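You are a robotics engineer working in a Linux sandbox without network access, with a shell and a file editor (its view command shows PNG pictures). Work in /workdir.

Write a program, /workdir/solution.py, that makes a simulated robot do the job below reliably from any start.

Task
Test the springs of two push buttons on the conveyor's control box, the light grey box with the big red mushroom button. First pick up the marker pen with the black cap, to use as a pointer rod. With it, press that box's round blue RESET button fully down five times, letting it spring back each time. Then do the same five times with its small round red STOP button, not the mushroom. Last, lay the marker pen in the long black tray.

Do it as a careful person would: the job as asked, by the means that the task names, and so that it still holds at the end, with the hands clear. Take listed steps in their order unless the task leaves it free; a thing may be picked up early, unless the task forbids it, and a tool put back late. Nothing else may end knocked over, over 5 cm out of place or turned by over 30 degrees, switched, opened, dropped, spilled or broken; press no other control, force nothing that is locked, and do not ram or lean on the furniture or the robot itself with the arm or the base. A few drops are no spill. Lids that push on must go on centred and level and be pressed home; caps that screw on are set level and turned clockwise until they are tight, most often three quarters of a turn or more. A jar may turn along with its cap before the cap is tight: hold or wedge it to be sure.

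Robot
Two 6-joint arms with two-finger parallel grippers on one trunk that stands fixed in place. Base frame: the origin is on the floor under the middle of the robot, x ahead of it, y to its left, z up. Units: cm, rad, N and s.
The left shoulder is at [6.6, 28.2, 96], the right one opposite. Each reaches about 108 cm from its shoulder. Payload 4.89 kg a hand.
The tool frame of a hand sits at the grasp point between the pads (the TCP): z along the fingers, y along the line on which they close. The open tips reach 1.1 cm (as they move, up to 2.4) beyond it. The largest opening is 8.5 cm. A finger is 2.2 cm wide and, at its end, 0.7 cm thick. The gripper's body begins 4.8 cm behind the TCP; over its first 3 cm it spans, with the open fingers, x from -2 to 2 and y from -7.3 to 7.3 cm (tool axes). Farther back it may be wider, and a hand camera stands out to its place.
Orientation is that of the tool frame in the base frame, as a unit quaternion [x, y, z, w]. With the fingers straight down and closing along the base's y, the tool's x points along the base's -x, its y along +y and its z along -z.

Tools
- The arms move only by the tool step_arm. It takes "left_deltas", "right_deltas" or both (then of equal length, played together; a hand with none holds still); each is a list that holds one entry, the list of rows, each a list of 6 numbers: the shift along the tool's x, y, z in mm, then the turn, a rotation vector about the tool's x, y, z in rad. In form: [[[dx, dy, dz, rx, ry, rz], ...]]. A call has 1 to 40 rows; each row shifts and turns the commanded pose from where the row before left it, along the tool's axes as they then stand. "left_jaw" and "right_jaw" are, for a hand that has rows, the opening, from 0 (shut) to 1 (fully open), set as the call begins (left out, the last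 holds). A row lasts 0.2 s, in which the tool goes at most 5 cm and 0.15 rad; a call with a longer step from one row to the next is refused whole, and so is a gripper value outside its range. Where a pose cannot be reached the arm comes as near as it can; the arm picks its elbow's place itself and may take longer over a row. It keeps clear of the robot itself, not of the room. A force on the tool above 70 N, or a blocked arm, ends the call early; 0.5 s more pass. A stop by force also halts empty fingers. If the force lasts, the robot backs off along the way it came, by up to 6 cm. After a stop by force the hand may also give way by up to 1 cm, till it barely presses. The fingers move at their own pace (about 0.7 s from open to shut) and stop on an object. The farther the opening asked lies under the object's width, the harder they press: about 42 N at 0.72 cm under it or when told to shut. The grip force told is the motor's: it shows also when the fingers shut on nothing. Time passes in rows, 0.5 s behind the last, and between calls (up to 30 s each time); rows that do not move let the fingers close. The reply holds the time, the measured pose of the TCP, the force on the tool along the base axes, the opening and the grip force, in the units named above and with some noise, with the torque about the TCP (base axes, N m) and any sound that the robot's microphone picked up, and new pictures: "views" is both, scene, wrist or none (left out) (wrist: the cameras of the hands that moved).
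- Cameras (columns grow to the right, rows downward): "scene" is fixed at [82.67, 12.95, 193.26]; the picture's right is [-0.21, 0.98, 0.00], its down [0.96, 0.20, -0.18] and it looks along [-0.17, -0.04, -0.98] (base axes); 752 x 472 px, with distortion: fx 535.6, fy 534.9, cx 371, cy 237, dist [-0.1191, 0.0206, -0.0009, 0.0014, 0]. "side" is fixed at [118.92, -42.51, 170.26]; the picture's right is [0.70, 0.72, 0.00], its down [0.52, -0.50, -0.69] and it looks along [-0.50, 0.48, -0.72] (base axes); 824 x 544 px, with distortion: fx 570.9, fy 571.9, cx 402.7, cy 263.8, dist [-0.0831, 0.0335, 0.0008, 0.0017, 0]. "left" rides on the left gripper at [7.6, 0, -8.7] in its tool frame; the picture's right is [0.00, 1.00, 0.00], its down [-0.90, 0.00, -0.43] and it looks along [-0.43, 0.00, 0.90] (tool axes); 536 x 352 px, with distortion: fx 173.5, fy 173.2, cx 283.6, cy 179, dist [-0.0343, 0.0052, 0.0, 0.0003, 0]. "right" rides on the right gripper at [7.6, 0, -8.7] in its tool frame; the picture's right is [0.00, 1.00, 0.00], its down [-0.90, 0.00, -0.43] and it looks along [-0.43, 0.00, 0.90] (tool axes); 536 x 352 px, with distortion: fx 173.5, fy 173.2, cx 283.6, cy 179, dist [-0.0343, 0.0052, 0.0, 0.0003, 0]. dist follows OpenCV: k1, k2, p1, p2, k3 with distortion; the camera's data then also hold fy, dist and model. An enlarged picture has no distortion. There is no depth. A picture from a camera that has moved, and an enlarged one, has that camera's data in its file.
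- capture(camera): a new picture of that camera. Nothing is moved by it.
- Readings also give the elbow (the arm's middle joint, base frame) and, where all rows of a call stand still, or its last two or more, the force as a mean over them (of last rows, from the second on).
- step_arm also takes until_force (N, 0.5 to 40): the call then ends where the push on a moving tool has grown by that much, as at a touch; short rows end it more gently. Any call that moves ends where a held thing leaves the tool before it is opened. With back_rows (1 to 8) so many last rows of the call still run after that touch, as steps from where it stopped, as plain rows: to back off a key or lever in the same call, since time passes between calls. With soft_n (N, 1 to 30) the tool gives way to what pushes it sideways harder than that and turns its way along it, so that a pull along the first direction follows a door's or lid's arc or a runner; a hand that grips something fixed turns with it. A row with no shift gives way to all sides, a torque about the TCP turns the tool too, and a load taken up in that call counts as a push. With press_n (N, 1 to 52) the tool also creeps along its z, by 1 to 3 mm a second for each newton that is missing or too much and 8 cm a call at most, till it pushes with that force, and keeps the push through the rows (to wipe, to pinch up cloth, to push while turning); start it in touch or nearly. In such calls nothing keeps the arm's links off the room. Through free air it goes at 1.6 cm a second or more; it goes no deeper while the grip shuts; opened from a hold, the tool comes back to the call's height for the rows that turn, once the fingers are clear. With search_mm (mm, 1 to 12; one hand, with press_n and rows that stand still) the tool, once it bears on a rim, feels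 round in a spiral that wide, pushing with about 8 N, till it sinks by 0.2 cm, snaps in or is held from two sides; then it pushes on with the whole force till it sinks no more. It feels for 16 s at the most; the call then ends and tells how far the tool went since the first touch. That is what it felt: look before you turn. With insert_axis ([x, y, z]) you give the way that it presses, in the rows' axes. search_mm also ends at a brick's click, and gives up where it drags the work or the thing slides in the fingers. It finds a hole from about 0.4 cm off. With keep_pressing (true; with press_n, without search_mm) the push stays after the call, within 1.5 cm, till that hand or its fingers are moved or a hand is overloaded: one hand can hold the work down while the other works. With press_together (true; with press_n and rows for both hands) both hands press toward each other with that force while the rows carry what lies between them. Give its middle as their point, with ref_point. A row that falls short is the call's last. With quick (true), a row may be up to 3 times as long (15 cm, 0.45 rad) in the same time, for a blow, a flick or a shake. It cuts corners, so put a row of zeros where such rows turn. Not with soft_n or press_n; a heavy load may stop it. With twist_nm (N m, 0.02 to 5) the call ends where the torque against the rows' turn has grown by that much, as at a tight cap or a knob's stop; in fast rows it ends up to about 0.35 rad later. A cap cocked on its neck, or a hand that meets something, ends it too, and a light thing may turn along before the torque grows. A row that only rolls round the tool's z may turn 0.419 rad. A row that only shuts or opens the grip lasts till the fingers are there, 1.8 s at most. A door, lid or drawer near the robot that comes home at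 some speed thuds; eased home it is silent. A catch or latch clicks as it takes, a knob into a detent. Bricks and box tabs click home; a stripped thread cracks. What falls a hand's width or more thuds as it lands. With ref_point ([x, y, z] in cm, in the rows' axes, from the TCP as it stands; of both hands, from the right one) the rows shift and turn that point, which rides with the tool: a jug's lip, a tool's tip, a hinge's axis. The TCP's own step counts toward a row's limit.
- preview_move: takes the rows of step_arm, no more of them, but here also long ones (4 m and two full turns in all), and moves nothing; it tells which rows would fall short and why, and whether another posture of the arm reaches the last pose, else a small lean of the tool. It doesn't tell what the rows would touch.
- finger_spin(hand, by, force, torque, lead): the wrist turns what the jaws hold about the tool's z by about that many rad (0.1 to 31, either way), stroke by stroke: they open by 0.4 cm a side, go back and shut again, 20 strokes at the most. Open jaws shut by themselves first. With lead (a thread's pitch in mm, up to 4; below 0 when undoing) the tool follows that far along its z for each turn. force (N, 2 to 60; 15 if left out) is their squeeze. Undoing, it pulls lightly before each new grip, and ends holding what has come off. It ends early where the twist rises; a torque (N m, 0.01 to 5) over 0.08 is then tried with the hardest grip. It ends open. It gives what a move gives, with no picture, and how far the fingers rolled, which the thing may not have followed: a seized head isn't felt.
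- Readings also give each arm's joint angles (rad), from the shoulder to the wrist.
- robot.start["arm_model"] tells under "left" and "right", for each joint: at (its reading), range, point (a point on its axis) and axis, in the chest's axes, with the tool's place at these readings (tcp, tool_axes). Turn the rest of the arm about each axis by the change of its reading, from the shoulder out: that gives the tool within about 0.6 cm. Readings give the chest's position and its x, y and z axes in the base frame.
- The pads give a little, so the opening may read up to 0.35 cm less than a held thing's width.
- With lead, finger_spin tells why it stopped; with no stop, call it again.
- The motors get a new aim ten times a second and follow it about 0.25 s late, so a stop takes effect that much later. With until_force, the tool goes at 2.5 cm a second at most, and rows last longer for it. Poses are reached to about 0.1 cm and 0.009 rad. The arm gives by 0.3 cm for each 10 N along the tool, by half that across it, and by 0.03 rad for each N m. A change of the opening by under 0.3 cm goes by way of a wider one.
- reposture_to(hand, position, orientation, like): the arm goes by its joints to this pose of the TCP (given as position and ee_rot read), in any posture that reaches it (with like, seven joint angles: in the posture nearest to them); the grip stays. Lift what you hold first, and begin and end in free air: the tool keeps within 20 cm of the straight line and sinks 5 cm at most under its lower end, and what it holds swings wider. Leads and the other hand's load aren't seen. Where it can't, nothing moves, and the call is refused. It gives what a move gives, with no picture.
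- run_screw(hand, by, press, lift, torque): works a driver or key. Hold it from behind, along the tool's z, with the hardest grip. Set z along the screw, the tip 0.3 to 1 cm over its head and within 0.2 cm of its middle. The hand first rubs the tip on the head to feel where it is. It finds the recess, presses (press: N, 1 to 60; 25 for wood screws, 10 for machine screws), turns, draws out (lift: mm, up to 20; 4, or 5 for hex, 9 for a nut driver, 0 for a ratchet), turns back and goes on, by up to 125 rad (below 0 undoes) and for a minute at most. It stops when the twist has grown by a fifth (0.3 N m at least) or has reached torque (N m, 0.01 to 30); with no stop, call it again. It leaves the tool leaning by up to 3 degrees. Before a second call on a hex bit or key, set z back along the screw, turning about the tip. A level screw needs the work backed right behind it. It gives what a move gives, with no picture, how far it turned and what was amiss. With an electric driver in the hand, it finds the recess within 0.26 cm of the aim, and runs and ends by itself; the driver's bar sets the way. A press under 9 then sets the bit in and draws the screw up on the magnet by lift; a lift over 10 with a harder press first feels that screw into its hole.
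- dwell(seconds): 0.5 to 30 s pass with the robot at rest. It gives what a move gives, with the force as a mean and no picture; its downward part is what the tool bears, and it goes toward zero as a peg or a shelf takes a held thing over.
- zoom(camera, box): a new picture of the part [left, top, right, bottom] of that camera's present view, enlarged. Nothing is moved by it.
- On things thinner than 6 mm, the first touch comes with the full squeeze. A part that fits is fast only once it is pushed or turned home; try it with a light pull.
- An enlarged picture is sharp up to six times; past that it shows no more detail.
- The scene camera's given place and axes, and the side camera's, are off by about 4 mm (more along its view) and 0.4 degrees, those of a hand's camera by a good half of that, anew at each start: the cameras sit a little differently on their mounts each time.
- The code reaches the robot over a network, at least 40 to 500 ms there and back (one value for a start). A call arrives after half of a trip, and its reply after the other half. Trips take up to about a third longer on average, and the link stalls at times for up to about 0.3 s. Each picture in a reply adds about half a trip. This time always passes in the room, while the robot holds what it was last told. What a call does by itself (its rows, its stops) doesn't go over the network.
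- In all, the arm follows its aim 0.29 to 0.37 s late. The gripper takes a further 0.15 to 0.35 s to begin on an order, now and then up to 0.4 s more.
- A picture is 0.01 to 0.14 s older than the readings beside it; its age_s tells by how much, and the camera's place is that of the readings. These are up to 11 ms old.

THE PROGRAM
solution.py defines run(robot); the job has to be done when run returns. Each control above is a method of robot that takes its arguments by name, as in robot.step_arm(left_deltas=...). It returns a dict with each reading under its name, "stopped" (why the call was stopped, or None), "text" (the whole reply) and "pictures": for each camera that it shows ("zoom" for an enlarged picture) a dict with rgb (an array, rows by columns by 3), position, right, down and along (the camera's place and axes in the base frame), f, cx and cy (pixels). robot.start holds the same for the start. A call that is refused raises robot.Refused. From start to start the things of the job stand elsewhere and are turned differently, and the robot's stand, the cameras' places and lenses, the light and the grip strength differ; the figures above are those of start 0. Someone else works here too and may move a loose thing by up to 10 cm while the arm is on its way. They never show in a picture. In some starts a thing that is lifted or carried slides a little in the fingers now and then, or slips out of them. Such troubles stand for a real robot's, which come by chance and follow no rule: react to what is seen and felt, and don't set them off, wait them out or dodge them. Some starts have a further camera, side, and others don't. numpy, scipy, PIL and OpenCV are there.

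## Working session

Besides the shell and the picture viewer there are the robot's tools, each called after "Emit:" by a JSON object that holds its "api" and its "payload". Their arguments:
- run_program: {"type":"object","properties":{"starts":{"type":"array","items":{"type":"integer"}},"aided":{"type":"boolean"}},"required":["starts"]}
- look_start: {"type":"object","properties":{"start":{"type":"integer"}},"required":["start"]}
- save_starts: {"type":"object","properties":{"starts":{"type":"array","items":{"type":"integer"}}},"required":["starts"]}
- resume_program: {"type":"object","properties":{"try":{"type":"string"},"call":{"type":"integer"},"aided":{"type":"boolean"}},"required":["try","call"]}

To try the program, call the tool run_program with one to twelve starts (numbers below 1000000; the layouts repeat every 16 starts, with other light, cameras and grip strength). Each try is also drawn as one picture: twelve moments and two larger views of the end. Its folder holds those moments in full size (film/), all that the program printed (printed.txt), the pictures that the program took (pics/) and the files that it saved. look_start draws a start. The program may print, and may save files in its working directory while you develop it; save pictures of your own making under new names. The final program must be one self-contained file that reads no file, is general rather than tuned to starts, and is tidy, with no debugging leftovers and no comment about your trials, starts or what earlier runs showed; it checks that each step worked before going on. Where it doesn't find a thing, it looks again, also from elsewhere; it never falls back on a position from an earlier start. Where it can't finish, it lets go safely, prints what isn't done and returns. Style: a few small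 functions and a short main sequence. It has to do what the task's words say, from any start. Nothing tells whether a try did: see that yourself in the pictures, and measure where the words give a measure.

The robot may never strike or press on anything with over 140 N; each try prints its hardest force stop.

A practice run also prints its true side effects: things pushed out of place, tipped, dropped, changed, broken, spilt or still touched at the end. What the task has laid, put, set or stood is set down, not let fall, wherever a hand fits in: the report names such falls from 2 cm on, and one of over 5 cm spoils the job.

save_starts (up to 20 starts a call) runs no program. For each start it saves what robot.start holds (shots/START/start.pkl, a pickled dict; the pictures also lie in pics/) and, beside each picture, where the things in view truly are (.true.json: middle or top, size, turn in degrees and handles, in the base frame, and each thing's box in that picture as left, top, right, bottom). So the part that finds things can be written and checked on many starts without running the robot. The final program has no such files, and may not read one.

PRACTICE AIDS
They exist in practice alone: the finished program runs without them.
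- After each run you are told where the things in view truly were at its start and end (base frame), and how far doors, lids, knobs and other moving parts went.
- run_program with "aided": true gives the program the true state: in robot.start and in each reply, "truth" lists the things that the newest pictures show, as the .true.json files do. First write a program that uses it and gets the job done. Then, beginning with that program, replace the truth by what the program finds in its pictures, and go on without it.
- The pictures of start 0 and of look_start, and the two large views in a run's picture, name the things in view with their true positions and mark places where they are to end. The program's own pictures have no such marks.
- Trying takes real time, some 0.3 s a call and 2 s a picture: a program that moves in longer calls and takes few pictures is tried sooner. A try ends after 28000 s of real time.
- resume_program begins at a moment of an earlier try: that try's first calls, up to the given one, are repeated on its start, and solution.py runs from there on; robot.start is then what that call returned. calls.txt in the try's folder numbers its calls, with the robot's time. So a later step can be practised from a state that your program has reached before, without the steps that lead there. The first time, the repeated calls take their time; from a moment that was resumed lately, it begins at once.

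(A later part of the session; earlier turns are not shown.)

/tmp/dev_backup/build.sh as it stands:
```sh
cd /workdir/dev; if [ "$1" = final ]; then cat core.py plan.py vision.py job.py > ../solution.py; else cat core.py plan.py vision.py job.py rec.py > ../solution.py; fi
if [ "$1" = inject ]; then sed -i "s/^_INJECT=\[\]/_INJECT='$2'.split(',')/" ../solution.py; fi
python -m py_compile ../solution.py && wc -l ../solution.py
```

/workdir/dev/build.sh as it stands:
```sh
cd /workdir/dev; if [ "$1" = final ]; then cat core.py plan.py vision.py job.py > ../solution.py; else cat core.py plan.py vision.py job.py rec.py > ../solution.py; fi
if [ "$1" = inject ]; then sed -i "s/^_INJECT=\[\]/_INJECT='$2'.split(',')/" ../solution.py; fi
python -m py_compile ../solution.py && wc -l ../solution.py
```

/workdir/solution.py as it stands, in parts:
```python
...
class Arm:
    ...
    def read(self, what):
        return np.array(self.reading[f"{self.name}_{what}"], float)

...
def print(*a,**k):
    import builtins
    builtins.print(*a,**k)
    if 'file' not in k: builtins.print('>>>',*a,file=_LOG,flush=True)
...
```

View /workdir/runs/027_start29/film.png

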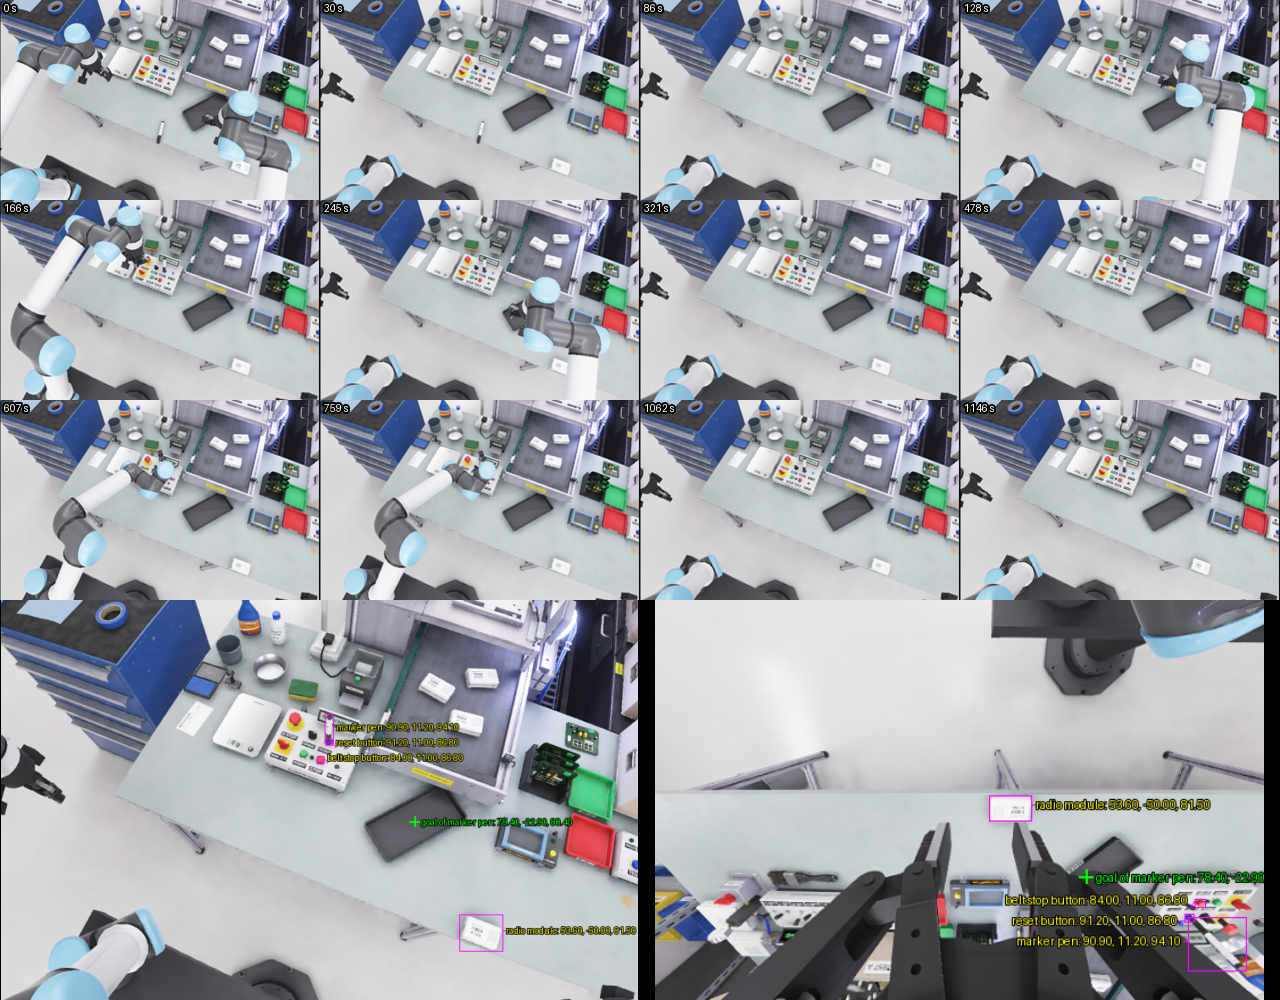

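```bash
cd /workdir; for r in 014_start15 017_start39 020_start75 020_start76 020_start78 021_start1 021_start72 023_start1016 023_start1020 023_start1023 025_start19 025_start20; do echo "== $r"; grep -B2 -A4 ">>>.*slipped" runs/$r/log.txt | cut -c1-190 | grep -v see_tray; done
```

```text
== 014_start15
#17 see_grip left 0.35 err along 0.01 back -0.15 y -0.12 tilt est 0.5 true 0 yaw 62.0 | slide 0.03 lean 39.6 end 1 (0.9s)
  #19 t=77.1 left 31 {} p=[65.13, -10.01, 102.06] F=[-0.7, -0.3, -0.9] w=0.01 thud stopped in row 14 (left hand): the held thing left the tool; [62.6, -15.6, 80.8] 
>>> Trying again: the pen slipped out of the fingers
#22 see_pen scene 0.64 err [-0.2, 0.08, 0.09] 0.5 pitch 0.0 true [62.6, -15.6, 80.8] 69.0 54 at [62.4, -15.5, 80.9] [0.35, 0.94, 0.0] (6.7s)
  #23 t=106.6 right 21 {'right_jaw': 0.47058823529411764} p=[62.07, -16.12, 89.67] F=[0.4, -0.1, -0.2] w=4.03   [62.6, -15.6, 80.8] 
#24 see_pen right 0.71 err [-0.27, 0.02, 0.23] -0.4 pitch 0.0 true [62.6, -15.6, 80.8] 69.0 54 at [62.3, -15.6, 81.0] [0.36, 0.93, 0.0] (3.0s)
== 017_start39
#72 see_grip left 0.37 err along -0.12 back 0.65 y -0.10 tilt est 89.5 true 90 yaw -47.0 | slide 0.17 lean 40.6 end 1 (1.0s)
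  #73 t=149.9 left 7 {'press_n': 9} p=[82.24, 16.01, 94.71] F=[-0.3, 0.0, 9.4] w=1.69 click  [84.7, 16.1, 93.7] [-0.0, 0.4]
>>> Trying again: the pen slipped out of the fingers
  #78 t=161.3 left 31 {} p=[83.37, -8.31, 89.29] F=[0.0, -0.6, -0.2] w=0.02  stopped in row 1 (left hand): the held thing left the tool;  [83.6, -9.3, 81.3] 
>>> Trying again: the left arm did not get to [ 38.  58. 118.]: stopped in row 1 (left hand): the held thing left the tool; the commanded pose is now the measured one
#81 see_pen scene 0.62 err [0.3, -0.15, -0.72] 5.9 pitch -0.0 true [83.6, -9.3, 81.3] -78.0 18 at [83.9, -9.4, 80.6] [0.31, -0.95, -0.0] (3.4s)
== 020_start75
#50 see_grip left 0.34 err along -0.01 back -0.02 y -0.04 tilt est 0.9 true 24 yaw 90.0 | slide 0.47 lean 18.9 end 1 (0.8s)
  #52 t=201.8 left 24 {} p=[73.97, 19.85, 93.73] F=[-0.5, 0.4, -0.1] w=0.01  stopped in row 8 (left hand): the held thing left the tool;  [71.5, 20.2, 80.9] 
>>> Trying again: the pen slipped out of the fingers
#55 see_pen scene 0.74 err [-0.1, 0.13, 0.26] 0.5 pitch 0.0 true [71.5, 20.2, 80.9] 92.0 18 at [71.4, 20.3, 81.2] [-0.04, 1.0, 0.0] (4.0s)
  #56 t=225.0 left 22 {'left_jaw': 0.47058823529411764} p=[71.1, 19.51, 89.74] F=[-0.1, 0.0, -0.4] w=3.99   [71.5, 20.2, 80.9] 
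#57 see_pen left 0.70 err [-0.11, 0.09, 0.26] -0.8 pitch -0.7 true [71.5, 20.2, 80.9] 92.0 18 at [71.4, 20.3, 81.2] [-0.02, 1.0, -0.01] (2.1s)
== 020_start76
#30 see_grip right 0.32 err along -0.00 back 0.04 y -0.17 tilt est 2.6 true 4 yaw -42.0 | slide 0.14 lean 39.0 end 1 (0.7s)
  #33 t=120.5 right 23 {} p=[63.96, 21.53, 91.8] F=[0.5, -0.2, 0.7] w=0.01  stopped in row 20 (right hand): the held thing left the tool [65.9, 22.1, 80.9] 
>>> Trying again: the pen slipped out of the fingers
#36 see_pen scene 0.67 err [-0.16, -0.13, -0.13] -2.0 pitch 0.0 true [65.9, 22.1, 80.9] 113.0 0 at [65.7, 22.0, 80.8] [-0.36, 0.93, 0.0] (5.0s)
>>> Trying again: the pen lies where no hand can take it
== 020_start78
#17 see_grip left 0.35 err along 0.09 back 0.01 y -0.17 tilt est 0.5 true 18 yaw -57.0 | slide 0.04 lean 39.6 end 1 (0.7s)
  #19 t=64.0 left 25 {} p=[60.76, 14.89, 85.44] F=[0.4, 1.3, -0.1] w=0.01  stopped in row 1 (left hand): the held thing left the tool;  [60.9, 14.3, 80.9] 
>>> Trying again: the pen slipped out of the fingers
#22 see_pen scene 0.68 err [0.1, -0.07, -0.2] 0.8 pitch -0.0 true [60.9, 14.3, 80.9] -58.0 18 at [61.0, 14.2, 80.7] [0.54, -0.84, -0.0] (5.0s)
  #23 t=87.9 left 23 {'left_jaw': 0.47058823529411764} p=[60.67, 14.76, 89.53] F=[-0.7, -0.6, -0.1] w=4.0   [60.9, 14.3, 80.9] 
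#24 see_pen left 0.68 err [0.44, 0.21, 0.09] 0.3 pitch 0.0 true [60.9, 14.3, 80.9] -58.0 18 at [61.3, 14.5, 81.0] [0.53, -0.85, 0.0] (2.2s)
== 021_start1
#17 see_grip left 0.36 err along -0.11 back -0.10 y -0.13 tilt est 0.5 true 1 yaw -145.0 | slide 0.07 lean 40.4 end 1 (0.7s)
  #19 t=73.9 left 24 {} p=[70.35, 17.92, 91.29] F=[0.2, -0.2, 0.0] w=0.01  stopped in row 15 (left hand): the held thing left the tool; [68.4, 19.3, 80.8] 
>>> Trying again: the pen slipped out of the fingers
#22 see_pen scene 0.67 err [0.07, -0.09, -0.19] -1.2 pitch -0.0 true [68.4, 19.3, 80.8] 178.0 54 at [68.5, 19.2, 80.6] [-1.0, 0.06, -0.0] (3.8s)
  #23 t=99.1 left 22 {'left_jaw': 0.47058823529411764} p=[69.0, 19.25, 89.41] F=[0.0, -0.8, 0.0] w=4.0   [68.4, 19.3, 80.8] 
#24 see_pen left 0.67 err [0.08, 0.02, -0.17] -0.8 pitch -0.2 true [68.4, 19.3, 80.8] 178.0 54 at [68.5, 19.3, 80.6] [-1.0, 0.05, -0.0] (2.4s)
== 021_start72
#17 see_grip left 0.37 err along -0.01 back -0.11 y -0.13 tilt est 0.1 true 2 yaw 54.0 | slide 0.51 lean 40.5 end 1 (0.7s)
  #19 t=70.5 left 20 {} p=[61.96, 13.69, 92.85] F=[0.3, 0.4, -0.2] w=0.02  stopped in row 15 (left hand): the held thing left the tool; [58.1, 3.8, 80.9] 
>>> Trying again: the pen slipped out of the fingers
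#22 see_pen scene 0.65 err [-0.21, -0.23, -0.04] -0.9 pitch -0.0 true [58.1, 3.8, 80.9] 74.0 0 at [57.9, 3.6, 80.9] [0.29, 0.96, -0.0] (4.1s)
  #23 t=95.3 left 24 {'left_jaw': 0.47058823529411764} p=[57.6, 2.66, 89.5] F=[0.1, 0.4, 0.4] w=4.02   [58.1, 3.8, 80.9] 
#24 see_pen left 0.75 err [-0.11, -0.06, -0.04] -0.4 pitch 0.0 true [58.1, 3.8, 80.9] 74.0 0 at [58.0, 3.7, 80.9] [0.28, 0.96, 0.0] (2.8s)
== 023_start1016
#17 see_grip left 0.36  | slide -0.01 lean 40.3 end 1 (0.7s)
  #19 t=68.3 left 29 {} p=[64.29, 2.33, 97.1] F=[-0.9, -0.3, 0.2] w=0.0 thud stopped in row 16 (left hand): the held thing left the tool;  
>>> Trying again: the pen slipped out of the fingers
#22 see_pen scene 0.55  at [65.7, -4.0, 80.7] [0.08, 1.0, -0.0] (8.4s)
  #23 t=94.3 left 27 {'left_jaw': 0.47058823529411764} p=[65.91, -4.53, 89.08] F=[0.2, -0.1, -0.4] w=3.97    
#24 see_pen left 0.67  at [65.1, -3.9, 80.7] [0.07, 1.0, 0.0] (5.4s)
== 023_start1020
#17 see_grip right 0.32  | slide 0.13 lean 40.0 end 1 (0.5s)
  #19 t=68.4 right 29 {} p=[71.12, 22.72, 99.4] F=[0.4, -0.7, -0.4] w=0.01  stopped in row 22 (right hand): the held thing left the tool  
>>> Trying again: the pen slipped out of the fingers
#22 see_pen scene 0.55  at [70.9, 24.6, 86.6] [0.22, -0.98, 0.0] (5.1s)
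  #23 t=93.8 left 20 {'left_jaw': 0.47058823529411764} p=[70.53, 25.19, 95.28] F=[0.9, 0.0, -0.3] w=4.07    
#24 see_pen left 0.65  at [70.8, 24.7, 86.6] [0.2, -0.98, 0.0] (3.9s)
--
#47 see_grip left 0.28  | slide 0.22 lean 31.1 end 1 (0.9s)
  #49 t=177.8 left 24 {} p=[77.44, 21.87, 99.93] F=[0.5, 0.3, 0.4] w=0.03  stopped in row 21 (left hand): the held thing left the tool;  
>>> Trying again: the pen slipped out of the fingers
#52 see_pen scene 0.57  at [83.7, 25.3, 86.6] [-0.01, -1.0, 0.0] (5.2s)
>>> Trying again: the pen lies where no hand can take it
== 023_start1023
#17 see_grip left 0.36  | slide 0.11 lean 39.4 end 1 (0.8s)
  #19 t=70.3 left 28 {} p=[61.38, -13.66, 91.16] F=[0.0, -0.2, 1.0] w=0.02  stopped in row 7 (left hand): the held thing left the tool;   
>>> Trying again: the pen slipped out of the fingers
#22 see_pen scene 0.64  at [57.8, -16.2, 80.8] [0.48, 0.88, -0.0] (5.4s)
  #23 t=96.7 left 30 {'left_jaw': 0.47058823529411764} p=[57.42, -17.07, 89.8] F=[-0.1, -0.1, 1.0] w=4.0    
#24 see_pen left 0.72  at [57.6, -16.6, 81.0] [0.49, 0.87, 0.0] (2.3s)
--
#30 see_grip left 0.36  | slide 0.12 lean 39.2 end 1 (1.4s)
  #32 t=116.8 left 28 {} p=[63.28, -11.9, 92.32] F=[0.8, -0.2, 0.0] w=0.0  stopped in row 9 (left hand): the held thing left the tool;   
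>>> Trying again: the pen slipped out of the fingers
#35 see_pen scene 0.64  at [58.2, -16.3, 80.8] [0.47, 0.88, -0.0] (10.2s)
  #36 t=144.1 left 30 {'left_jaw': 0.47058823529411764} p=[57.89, -17.12, 89.69] F=[0.6, 0.3, 0.3] w=4.0    
#37 see_pen left 0.72  at [58.0, -16.7, 81.0] [0.48, 0.88, 0.0] (2.9s)
== 025_start19
#18 see_grip right 0.35 err along 0.28 back 0.03 y -0.14 tilt est 1.0 true 10 yaw -36.0 | slide -0.04 lean 38.8 end 1 (0.5s)
  #20 t=60.3 right 25 {} p=[65.05, -27.95, 85.73] F=[-0.4, 0.6, 0.3] w=0.0  stopped in row 1 (right hand): the held thing left the tool; [65.0, -28.6, 80.9] 
>>> Trying again: the pen slipped out of the fingers
#23 see_pen scene 0.77 err [-0.19, 0.2, -0.02] 0.1 pitch 0.0 true [65.0, -28.6, 80.9] -37.0 18 at [64.8, -28.4, 80.9] [0.8, -0.6, 0.0] (1.9s)
  #24 t=80.7 right 26 {'right_jaw': 0.47058823529411764} p=[64.35, -27.82, 89.65] F=[-0.8, 0.0, -0.4] w=4.0   [65.0, -28.6, 80.9] 
#25 see_pen right 0.74 err [0.3, 0.13, 0.17] -0.2 pitch 0.1 true [65.0, -28.6, 80.9] -37.0 18 at [65.3, -28.5, 81.1] [0.8, -0.6, 0.0] (1.4s)
== 025_start20
#77 see_grip right 0.37 err along 0.12 back -0.50 y 0.04 tilt est 89.4 true 90 yaw 15.0 | slide 2.79 lean 43.3 end -1 (0.6s)
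>>> Trying again: STOP cannot be pressed with this grip
>>> Trying again: the pen slipped out of the fingers
  #80 t=180.5 right 30 {} p=[59.47, 11.74, 85.53] F=[0.2, 0.3, 0.4] w=0.0  stopped in row 1 (right hand): the held thing left the tool; [59.7, 11.2, 81.0] 
>>> Trying again: the right arm did not get to [ 38. -58. 118.]: stopped in row 1 (right hand): the held thing left the tool; the commanded pose is now the measured one
#83 see_pen scene 0.67 err [0.03, 0.01, -0.2] -0.5 pitch 0.0 true [59.7, 11.2, 81.0] -102.0 54 at [59.7, 11.2, 80.8] [-0.22, -0.98, 0.0] (3.6s)
```

```bash
cd /workdir; sh dev/build.sh inject onbox
```

```text
1065 ../solution.py
```

Emit:
{"api": "run_program", "payload": {"starts": [18,16,21,24], "aided": true}}

```text
start 18: the program ran to its end; ended at 348 s after 87 calls; force stops 0; side effects: marker was dropped, not set down; marker pen was let fall 8 cm into its place; picture: runs/028_start18/film.png
truly, at the start (base frame, cm): marker pen middle [47.8, 2.3, 80.9], turned 69.0 degrees; reset button middle [86.2, 21.0, 86.8], slid to -0.0 (shut 0.0, open 0.4); belt stop button middle [79.0, 21.0, 86.8], slid to -0.0 (shut 0.0, open 0.4); black parts tray top [76.4, -19.7, 80.4], turned 119.0 degrees
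truly, at the end (base frame, cm): marker pen middle [89.7, 18.5, 86.9], turned 87.0 degrees; reset button middle [86.2, 21.0, 86.8], slid to -0.0 (shut 0.0, open 0.4); belt stop button middle [79.0, 21.0, 86.8], slid to -0.0 (shut 0.0, open 0.4); black parts tray top [76.4, -19.7, 80.4], turned 119.0 degrees; radio module middle [52.8, -40.0, 81.5], turned -90.0 degrees
truly, parts that move: reset button slides from 0 (shut) to 4 (open) mm: -0 at the start, -0 to -0 on the way, -0 at the end; belt stop button slides from 0 (shut) to 4 (open) mm: -0 at the start, -0 to -0 on the way, -0 at the end; belt direction switch turns from -25 (shut) to 25 (open) degrees: -25 at the start, -25 to -25 on the way, -25 at the end; belt start button slides from 0 (shut) to 4 (open) mm: -0 at the start, -0 to -0 on the way, -0 at the end; main switch turns from 0 (shut) to 90 (open) degrees: 90 at the start, 90 to 90 on the way, 90 at the end; shuttle switch turns from -25 (shut) to 25 (open) degrees: -25 at the start, -25 to -25 on the way, -25 at the end; belt speed dial turns from 0 (shut) to 180 (open) degrees: 90 at the start, 90 to 90 on the way, 90 at the end; emergency stop button slides from 0 (shut) to 8 (open) mm: 0 at the start, 0 to 0 on the way, 0 at the end
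Trying again: the fingers did not close on the pen
Trying again: placed
Trying again: the pen slipped out of the fingers
Trying again: RESET cannot be pressed with this grip
Trying again: the pen slipped out of the fingers
Trying again: the pen lies where no hand can take it
Trying again: the pen lies where no hand can take it
Trying again: the pen lies where no hand can take it
Trying again: the pen lies where no hand can take it
Trying again: the pen lies where no hand can take it
Trying again: the pen lies where no hand can take it
Trying again: the pen lies where no hand can take it
Trying again: the pen lies where no hand can take it
Trying again: the pen lies where no hand can take it
Trying again: the pen lies where no hand can take it
Not done: presses left ['RESET', 'RESET', 'RESET', 'RESET', 'RESET', 'STOP', 'STOP', 'STOP', 'STOP', 'STOP']; the pen was not seen to lie in the tray.

start 16: the program ran to its end; ended at 206 s after 93 calls; force stops 0; side effects: none; picture: runs/028_start16/film.png
truly, at the start (base frame, cm): marker pen middle [66.4, 18.2, 80.9], turned 38.0 degrees; reset button middle [91.2, 16.0, 86.8], slid to -0.0 (shut 0.0, open 0.4); belt stop button middle [84.0, 16.0, 86.8], slid to -0.0 (shut 0.0, open 0.4); black parts tray top [84.0, -19.9, 80.4], turned 127.0 degrees
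truly, at the end (base frame, cm): marker pen middle [83.3, -20.6, 81.3], turned -53.0 degrees; reset button middle [91.2, 16.0, 86.8], slid to -0.0 (shut 0.0, open 0.4); belt stop button middle [84.0, 16.0, 86.8], slid to -0.0 (shut 0.0, open 0.4); black parts tray top [84.0, -19.9, 80.4], turned 127.0 degrees; radio module middle [55.4, -45.0, 81.5], turned -90.0 degrees
truly, parts that move: reset button slides from 0 (shut) to 4 (open) mm: -0 at the start, -0 to 4 on the way, -0 at the end; belt stop button slides from 0 (shut) to 4 (open) mm: -0 at the start, -0 to 4 on the way, -0 at the end; belt direction switch turns from -25 (shut) to 25 (open) degrees: -25 at the start, -25 to -25 on the way, -25 at the end; belt start button slides from 0 (shut) to 4 (open) mm: -0 at the start, -0 to -0 on the way, -0 at the end; main switch turns from 0 (shut) to 90 (open) degrees: 90 at the start, 90 to 90 on the way, 90 at the end; shuttle switch turns from -25 (shut) to 25 (open) degrees: -25 at the start, -25 to -25 on the way, -25 at the end; belt speed dial turns from 0 (shut) to 180 (open) degrees: 90 at the start, 90 to 90 on the way, 90 at the end; emergency stop button slides from 0 (shut) to 8 (open) mm: 0 at the start, 0 to 0 on the way, 0 at the end
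Trying again: the pen slipped out of the fingers
Done.

start 21: the program ran to its end; ended at 233 s after 100 calls; force stops 0; side effects: none; picture: runs/028_start21/film.png
truly, at the start (base frame, cm): marker pen middle [67.6, 10.2, 80.9], turned -100.0 degrees; reset button middle [86.2, 16.0, 86.8], slid to -0.0 (shut 0.0, open 0.4); belt stop button middle [79.0, 16.0, 86.8], slid to -0.0 (shut 0.0, open 0.4); black parts tray top [72.3, -20.5, 80.4], turned -123.0 degrees
truly, at the end (base frame, cm): marker pen middle [72.4, -20.2, 81.4], turned 68.0 degrees; reset button middle [86.2, 16.0, 86.8], slid to -0.0 (shut 0.0, open 0.4); belt stop button middle [79.0, 16.0, 86.8], slid to -0.0 (shut 0.0, open 0.4); black parts tray top [72.3, -20.5, 80.4], turned -123.0 degrees; radio module middle [48.6, -45.0, 81.5], turned -90.0 degrees
truly, parts that move: reset button slides from 0 (shut) to 4 (open) mm: -0 at the start, -0 to 4 on the way, -0 at the end; belt stop button slides from 0 (shut) to 4 (open) mm: -0 at the start, -0 to 4 on the way, -0 at the end; belt direction switch turns from -25 (shut) to 25 (open) degrees: -25 at the start, -25 to -25 on the way, -25 at the end; belt start button slides from 0 (shut) to 4 (open) mm: -0 at the start, -0 to -0 on the way, -0 at the end; main switch turns from 0 (shut) to 90 (open) degrees: 90 at the start, 90 to 90 on the way, 90 at the end; shuttle switch turns from -25 (shut) to 25 (open) degrees: -25 at the start, -25 to -25 on the way, -25 at the end; belt speed dial turns from 0 (shut) to 180 (open) degrees: 90 at the start, 90 to 90 on the way, 90 at the end; emergency stop button slides from 0 (shut) to 8 (open) mm: 0 at the start, 0 to 0 on the way, 0 at the end
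Trying again: placed
Done.

start 24: the program ran to its end; ended at 240 s after 106 calls; force stops 0; side effects: none; picture: runs/028_start24/film.png
truly, at the start (base frame, cm): marker pen middle [52.2, -12.8, 80.9], turned 54.0 degrees; reset button middle [81.2, 21.0, 86.8], slid to -0.0 (shut 0.0, open 0.4); belt stop button middle [74.0, 21.0, 86.8], slid to -0.0 (shut 0.0, open 0.4); black parts tray top [76.7, -9.0, 80.4], turned -77.0 degrees; main switch middle [74.5, 33.5, 87.4], turned to 90.0 degrees (shut 0.0, open 90.0); kitchen scale tare button middle [71.4, 44.5, 81.9], slid to -0.0 (shut 0.0, open 0.2); emergency stop button middle [83.5, 33.5, 88.9], slid to 0.0 (shut 0.0, open 0.8); belt start button middle [74.0, 26.5, 86.8], slid to -0.0 (shut 0.0, open 0.4); belt speed dial middle [81.2, 26.5, 87.2], turned to 90.0 degrees (shut 0.0, open 180.0); kitchen scale middle [80.0, 50.0, 80.9], turned -90.0 degrees; belt direction switch middle [72.8, 15.0, 88.6], turned to -25.0 degrees (shut -25.0, open 25.0); parts tray middle [76.7, -9.0, 81.1], turned -77.0 degrees; radio module middle [58.0, -36.7, 81.5], turned -90.0 degrees; shuttle switch middle [80.3, 15.0, 88.6], turned to -25.0 degrees (shut -25.0, open 25.0); batch card middle [76.0, 69.0, 80.0], turned -5.0 degrees
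truly, at the end (base frame, cm): marker pen middle [75.1, -4.5, 81.2], turned -65.0 degrees; reset button middle [81.2, 21.0, 86.8], slid to -0.0 (shut 0.0, open 0.4); belt stop button middle [74.0, 21.0, 86.8], slid to -0.0 (shut 0.0, open 0.4); black parts tray top [76.7, -9.0, 80.4], turned -77.0 degrees
truly, parts that move: reset button slides from 0 (shut) to 4 (open) mm: -0 at the start, -0 to 4 on the way, -0 at the end; belt stop button slides from 0 (shut) to 4 (open) mm: -0 at the start, -0 to 4 on the way, -0 at the end; main switch turns from 0 (shut) to 90 (open) degrees: 90 at the start, 90 to 90 on the way, 90 at the end; kitchen scale tare button slides from 0 (shut) to 2 (open) mm: -0 at the start, -0 to -0 on the way, -0 at the end; emergency stop button slides from 0 (shut) to 8 (open) mm: 0 at the start, 0 to 0 on the way, 0 at the end; belt start button slides from 0 (shut) to 4 (open) mm: -0 at the start, -0 to -0 on the way, -0 at the end; belt speed dial turns from 0 (shut) to 180 (open) degrees: 90 at the start, 90 to 90 on the way, 90 at the end; belt direction switch turns from -25 (shut) to 25 (open) degrees: -25 at the start, -25 to -25 on the way, -25 at the end
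Trying again: the pen was not where it had been seen
Trying again: placed
Done.
```

```bash
cd /workdir; grep -v see_tray runs/028_start18/log.txt | cut -c1-210 | head -70
```

```text
#3 see_box scene 0.79 err [0.23, -0.05, 0.19] yaw 0.4 at [79.23, 20.95, 80.19] (0.9s)
#5 see_box left 0.91 err [-0.06, -0.3, 0.18] yaw -0.3 at [78.94, 20.7, 80.18] (0.7s)
#7 see_box left 0.84 err [-0.26, 0.12, -0.29] yaw -0.4 at [78.74, 21.12, 79.71] (1.0s)
#10 see_pen scene 0.71 err [-0.14, -0.11, -0.05] 0.0 pitch 0.0 true [47.8, 2.3, 80.9] 69.0 0 at [47.7, 2.2, 80.8] [0.36, 0.93, 0.0] (7.5s)
  #11 t=49.0 left 24 {'left_jaw': 0.47058823529411764} p=[47.23, 1.59, 89.76] F=[-0.5, 0.1, -0.2] w=3.95   [47.8, 2.3, 80.9] 
#12 see_pen left 0.73 err [-0.32, 0.06, 0.12] -0.6 pitch 0.0 true [47.8, 2.3, 80.9] 69.0 0 at [47.5, 2.4, 81.0] [0.37, 0.93, 0.0] (1.5s)
  #15 t=59.0 left 34 {'until_force': 4} p=[47.04, 1.63, 82.44] F=[-0.3, 0.2, 0.5] w=4.01  stopped in row 26 (left hand): the force on the tool changed [51.3, -4.3, 80.9] 
  #17 t=62.1 left 4 {'left_jaw': 0.0} p=[47.08, 1.7, 82.54] F=[0.1, -0.3, -0.6] w=0.0   [51.3, -4.3, 80.9] 
  #18 t=63.6 left 4 {'left_jaw': 0.32941176470588235} p=[47.1, 1.69, 82.84] F=[0.3, -0.7, -0.3] w=2.8   [51.3, -4.3, 80.9] 
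>>> Trying again: the fingers did not close on the pen
#22 see_pen scene 0.64 err [-0.1, -0.15, -0.05] -0.4 pitch -0.0 true [51.3, -4.3, 80.9] 71.0 0 at [51.2, -4.4, 80.8] [0.33, 0.94, -0.0] (3.5s)
  #23 t=88.6 left 26 {'left_jaw': 0.47058823529411764} p=[51.09, -5.06, 89.48] F=[0.0, 1.2, 0.5] w=4.0   [51.3, -4.3, 80.9] 
#24 see_pen left 0.72 err [-0.41, 0.03, 0.13] -0.5 pitch 0.0 true [51.3, -4.3, 80.9] 71.0 0 at [50.9, -4.3, 81.0] [0.33, 0.94, 0.0] (2.3s)
  #27 t=99.3 left 34 {'until_force': 4} p=[50.71, -4.89, 82.42] F=[0.1, 0.0, 0.5] w=4.0  stopped in row 26 (left hand): the force on the tool changed [51.3, -4.3, 80.9] 
  #29 t=102.6 left 4 {'left_jaw': 0.0} p=[50.67, -4.94, 82.63] F=[-0.5, 0.3, -0.1] w=1.66   [51.0, -4.3, 80.9] 
#30 see_grip left 0.35 err along 0.08 back -0.03 y -0.10 tilt est 0.8 true 6 yaw 71.0 | slide 0.07 lean 39.2 end 1 (0.5s)
  #34 t=113.1 left 4 {'left_jaw': 0.32941176470588235} p=[83.39, 25.71, 93.86] F=[-0.2, 1.3, -0.2] w=2.75   [82.4, 26.6, 87.9] 
>>> PLACED top [5.31, 5.15, 6.9] 23.48
>>> Trying again: placed
#38 see_pen scene 0.69 err [-0.06, 0.19, -0.05] -0.8 pitch -0.0 true [82.3, 26.4, 86.9] 42.0 0 at [82.2, 26.6, 86.8] [0.75, 0.66, -0.0] (4.8s)
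  #39 t=141.1 left 25 {'left_jaw': 0.47058823529411764} p=[81.71, 26.21, 95.46] F=[-0.8, 0.2, 0.9] w=4.04   [82.3, 26.4, 86.9] 
#40 see_pen left 0.75 err [-0.26, 0.27, 0.14] -0.2 pitch 0.0 true [82.3, 26.4, 86.9] 42.0 0 at [82.0, 26.7, 87.0] [0.75, 0.67, 0.0] (2.7s)
  #43 t=148.2 left 3 {'left_jaw': 0.32941176470588235} p=[81.66, 25.99, 91.86] F=[0.3, 0.2, -0.1] w=2.75   [82.3, 26.4, 86.9] 
  #44 t=156.6 left 38 {'until_force': 0.7} p=[81.77, 26.0, 89.5] F=[-0.7, 0.1, -0.1] w=2.75   [82.3, 26.4, 86.9] 
  #45 t=159.8 left 38 {'until_force': 0.7} p=[81.76, 26.01, 88.81] F=[0.4, 0.5, 0.3] w=2.75  stopped in row 13 (left hand): the force on the tool changed [82.3, 26.4, 86.9] 
  #47 t=163.0 left 4 {'left_jaw': 0.0} p=[81.77, 26.0, 89.03] F=[-0.5, 0.4, -0.2] w=1.69   [82.2, 26.6, 86.9] 
#48 see_grip left 0.36 err along -0.04 back 0.16 y -0.14 tilt est 0.6 true 1 yaw 43.0 | slide 0.15 lean 33.7 end 1 (0.5s)
  #50 t=170.9 left 29 {} p=[83.37, 22.73, 99.78] F=[0.4, -0.1, -0.9] w=0.01  stopped in row 21 (left hand): the held thing left the tool; [88.5, 22.8, 87.0] 
>>> Trying again: the pen slipped out of the fingers
#53 see_pen scene 0.74 err [-0.22, -0.03, -0.15] 1.7 pitch 0.0 true [88.5, 22.8, 87.0] 86.0 36 at [88.3, 22.8, 86.8] [0.04, 1.0, 0.0] (3.9s)
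  #54 t=195.1 left 24 {'left_jaw': 0.47058823529411764} p=[87.82, 23.43, 95.65] F=[0.0, 0.2, 0.4] w=3.98   [88.5, 22.8, 87.0] 
#55 see_pen left 0.68 err [-0.1, -0.25, -0.03] -0.5 pitch 0.5 true [88.5, 22.8, 87.0] 86.0 36 at [88.4, 22.5, 87.0] [0.08, 1.0, 0.01] (1.7s)
  #59 t=202.2 left 3 {'left_jaw': 0.32941176470588235} p=[87.87, 17.79, 91.67] F=[-0.3, 0.0, -0.1] w=2.82   [88.5, 22.8, 87.0] 
  #60 t=210.6 left 38 {'until_force': 0.7} p=[87.82, 17.74, 89.31] F=[-1.3, -1.2, -0.2] w=2.82   [88.5, 22.8, 87.0] 
  #61 t=213.2 left 38 {'until_force': 0.7} p=[87.86, 17.72, 88.83] F=[-0.3, -1.1, 0.5] w=2.82  stopped in row 10 (left hand): the force on the tool changed [88.5, 22.8, 87.0] 
  #63 t=216.4 left 4 {'left_jaw': 0.0} p=[87.79, 17.66, 89.02] F=[0.1, -0.3, 0.5] w=1.7   [88.5, 22.8, 87.0] 
>>> Trying again: RESET cannot be pressed with this grip
  #66 t=222.0 left 23 {} p=[84.86, 17.85, 97.47] F=[0.3, 0.1, 0.1] w=0.01  stopped in row 8 (left hand): the held thing left the tool;  [89.7, 18.5, 86.9] 
>>> Trying again: the pen slipped out of the fingers
#69 see_pen scene 0.77 err [-0.12, 0.0, -0.05] 0.0 pitch 0.0 true [89.7, 18.5, 86.9] 87.0 18 at [89.6, 18.5, 86.8] [0.05, 1.0, 0.0] (3.5s)
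>>> Trying again: the pen lies where no hand can take it
#71 see_pen scene 0.77 err [-0.12, 0.0, -0.05] 0.0 pitch 0.0 true [89.7, 18.5, 86.9] 87.0 18 at [89.6, 18.5, 86.8] [0.05, 1.0, 0.0] (5.7s)
>>> Trying again: the pen lies where no hand can take it
#73 see_pen scene 0.77 err [-0.12, -0.01, -0.05] 0.0 pitch 0.0 true [89.7, 18.5, 86.9] 87.0 18 at [89.6, 18.5, 86.8] [0.05, 1.0, 0.0] (4.0s)
>>> Trying again: the pen lies where no hand can take it
#75 see_pen scene 0.77 err [-0.12, -0.0, -0.05] 0.0 pitch 0.0 true [89.7, 18.5, 86.9] 87.0 18 at [89.6, 18.5, 86.8] [0.05, 1.0, 0.0] (3.7s)
>>> Trying again: the pen lies where no hand can take it
#77 see_pen scene 0.77 err [-0.12, -0.01, -0.05] 0.0 pitch 0.0 true [89.7, 18.5, 86.9] 87.0 18 at [89.6, 18.5, 86.8] [0.05, 1.0, 0.0] (3.5s)
>>> Trying again: the pen lies where no hand can take it
#79 see_pen scene 0.77 err [-0.12, -0.01, -0.05] 0.0 pitch 0.0 true [89.7, 18.5, 86.9] 87.0 18 at [89.6, 18.5, 86.8] [0.05, 1.0, 0.0] (3.9s)
>>> Trying again: the pen lies where no hand can take it
#81 see_pen scene 0.77 err [-0.12, -0.01, -0.05] 0.0 pitch 0.0 true [89.7, 18.5, 86.9] 87.0 18 at [89.6, 18.5, 86.8] [0.05, 1.0, 0.0] (4.9s)
>>> Trying again: the pen lies where no hand can take it
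#83 see_pen scene 0.77 err [-0.12, -0.01, -0.05] 0.0 pitch 0.0 true [89.7, 18.5, 86.9] 87.0 18 at [89.6, 18.5, 86.8] [0.05, 1.0, 0.0] (6.5s)
>>> Trying again: the pen lies where no hand can take it
#85 see_pen scene 0.77 err [-0.12, -0.0, -0.05] 0.1 pitch 0.0 true [89.7, 18.5, 86.9] 87.0 18 at [89.6, 18.5, 86.8] [0.05, 1.0, 0.0] (5.5s)
>>> Trying again: the pen lies where no hand can take it
#87 see_pen scene 0.77 err [-0.12, -0.0, -0.05] 0.0 pitch 0.0 true [89.7, 18.5, 86.9] 87.0 18 at [89.6, 18.5, 86.8] [0.05, 1.0, 0.0] (4.1s)
>>> Trying again: the pen lies where no hand can take it
>>> Not done: presses left ['RESET', 'RESET', 'RESET', 'RESET', 'RESET', 'STOP', 'STOP', 'STOP', 'STOP', 'STOP']; the pen was not seen to lie in the tray.
```

View /workdir/runs/028_start18/film.png

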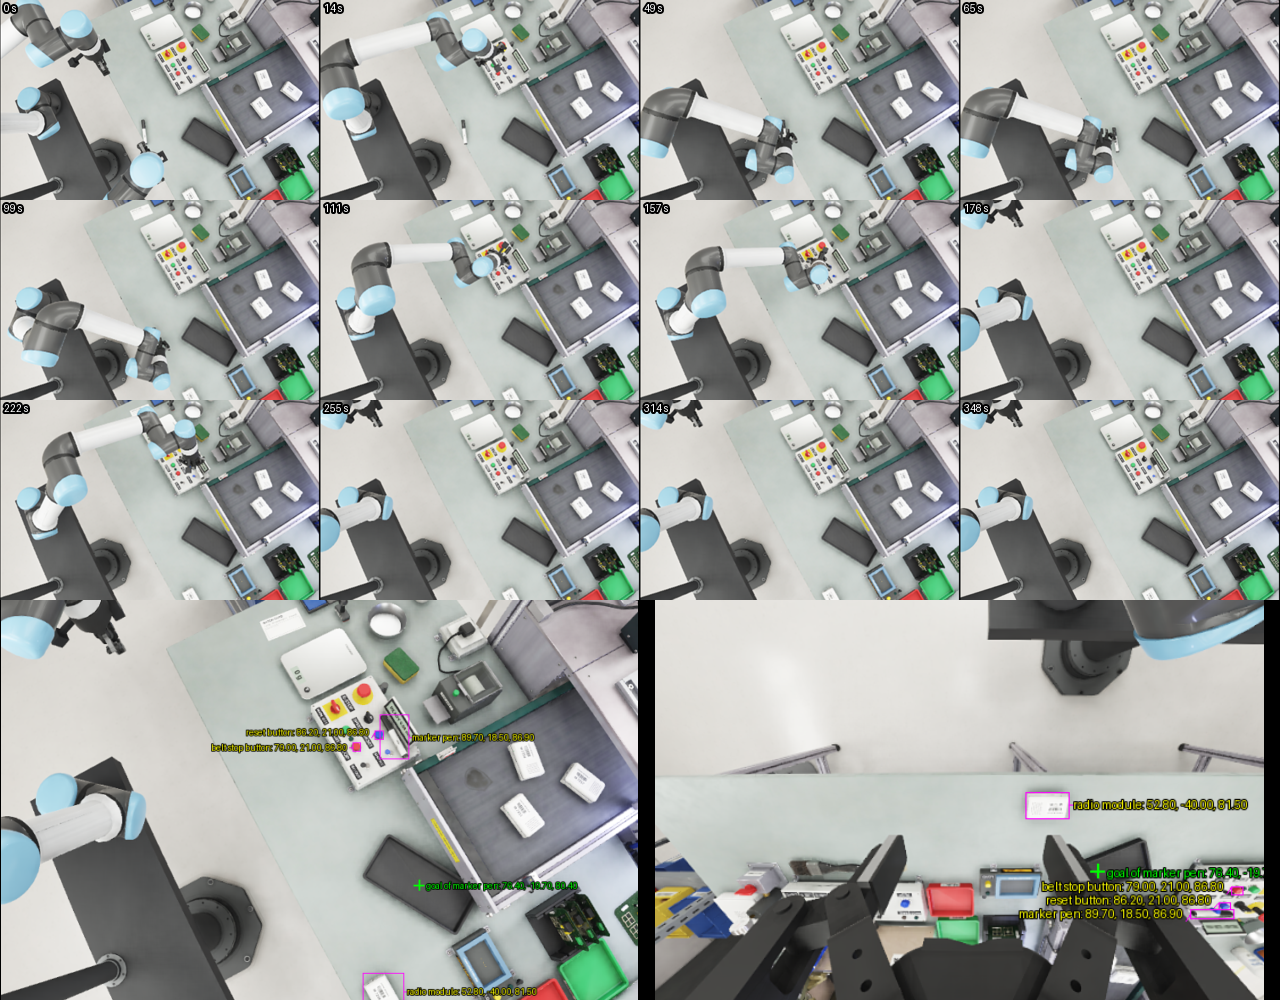

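```bash
cd /workdir; sh dev/build.sh final; awk 'length>120' solution.py; python -m pyflakes solution.py 2>&1 | head; python - <<'E'
import ast,re
s=open('/workdir/solution.py').read(); t=ast.parse(s)
names=set()
for n in ast.walk(t):
    if isinstance(n,(ast.FunctionDef,ast.ClassDef)): names.add(n.name)
for n in t.body:
    if isinstance(n,ast.Assign):
        for x in ast.walk(n.targets[0]):
            if isinstance(x,ast.Name): names.add(x.id)
print([n for n in names if len(re.findall(r'\b'+n+r'\b',s))<2])
print(re.findall(r'open\(|truth|pickle',s))
E
cp solution.py /tmp/final_v2.py; md5sum solution.py
```

```text
974 ../solution.py
python3.13: No module named pyflakes
['run']
[]
a40efcd95ad56d7552efb81d859144bf  solution.py
```

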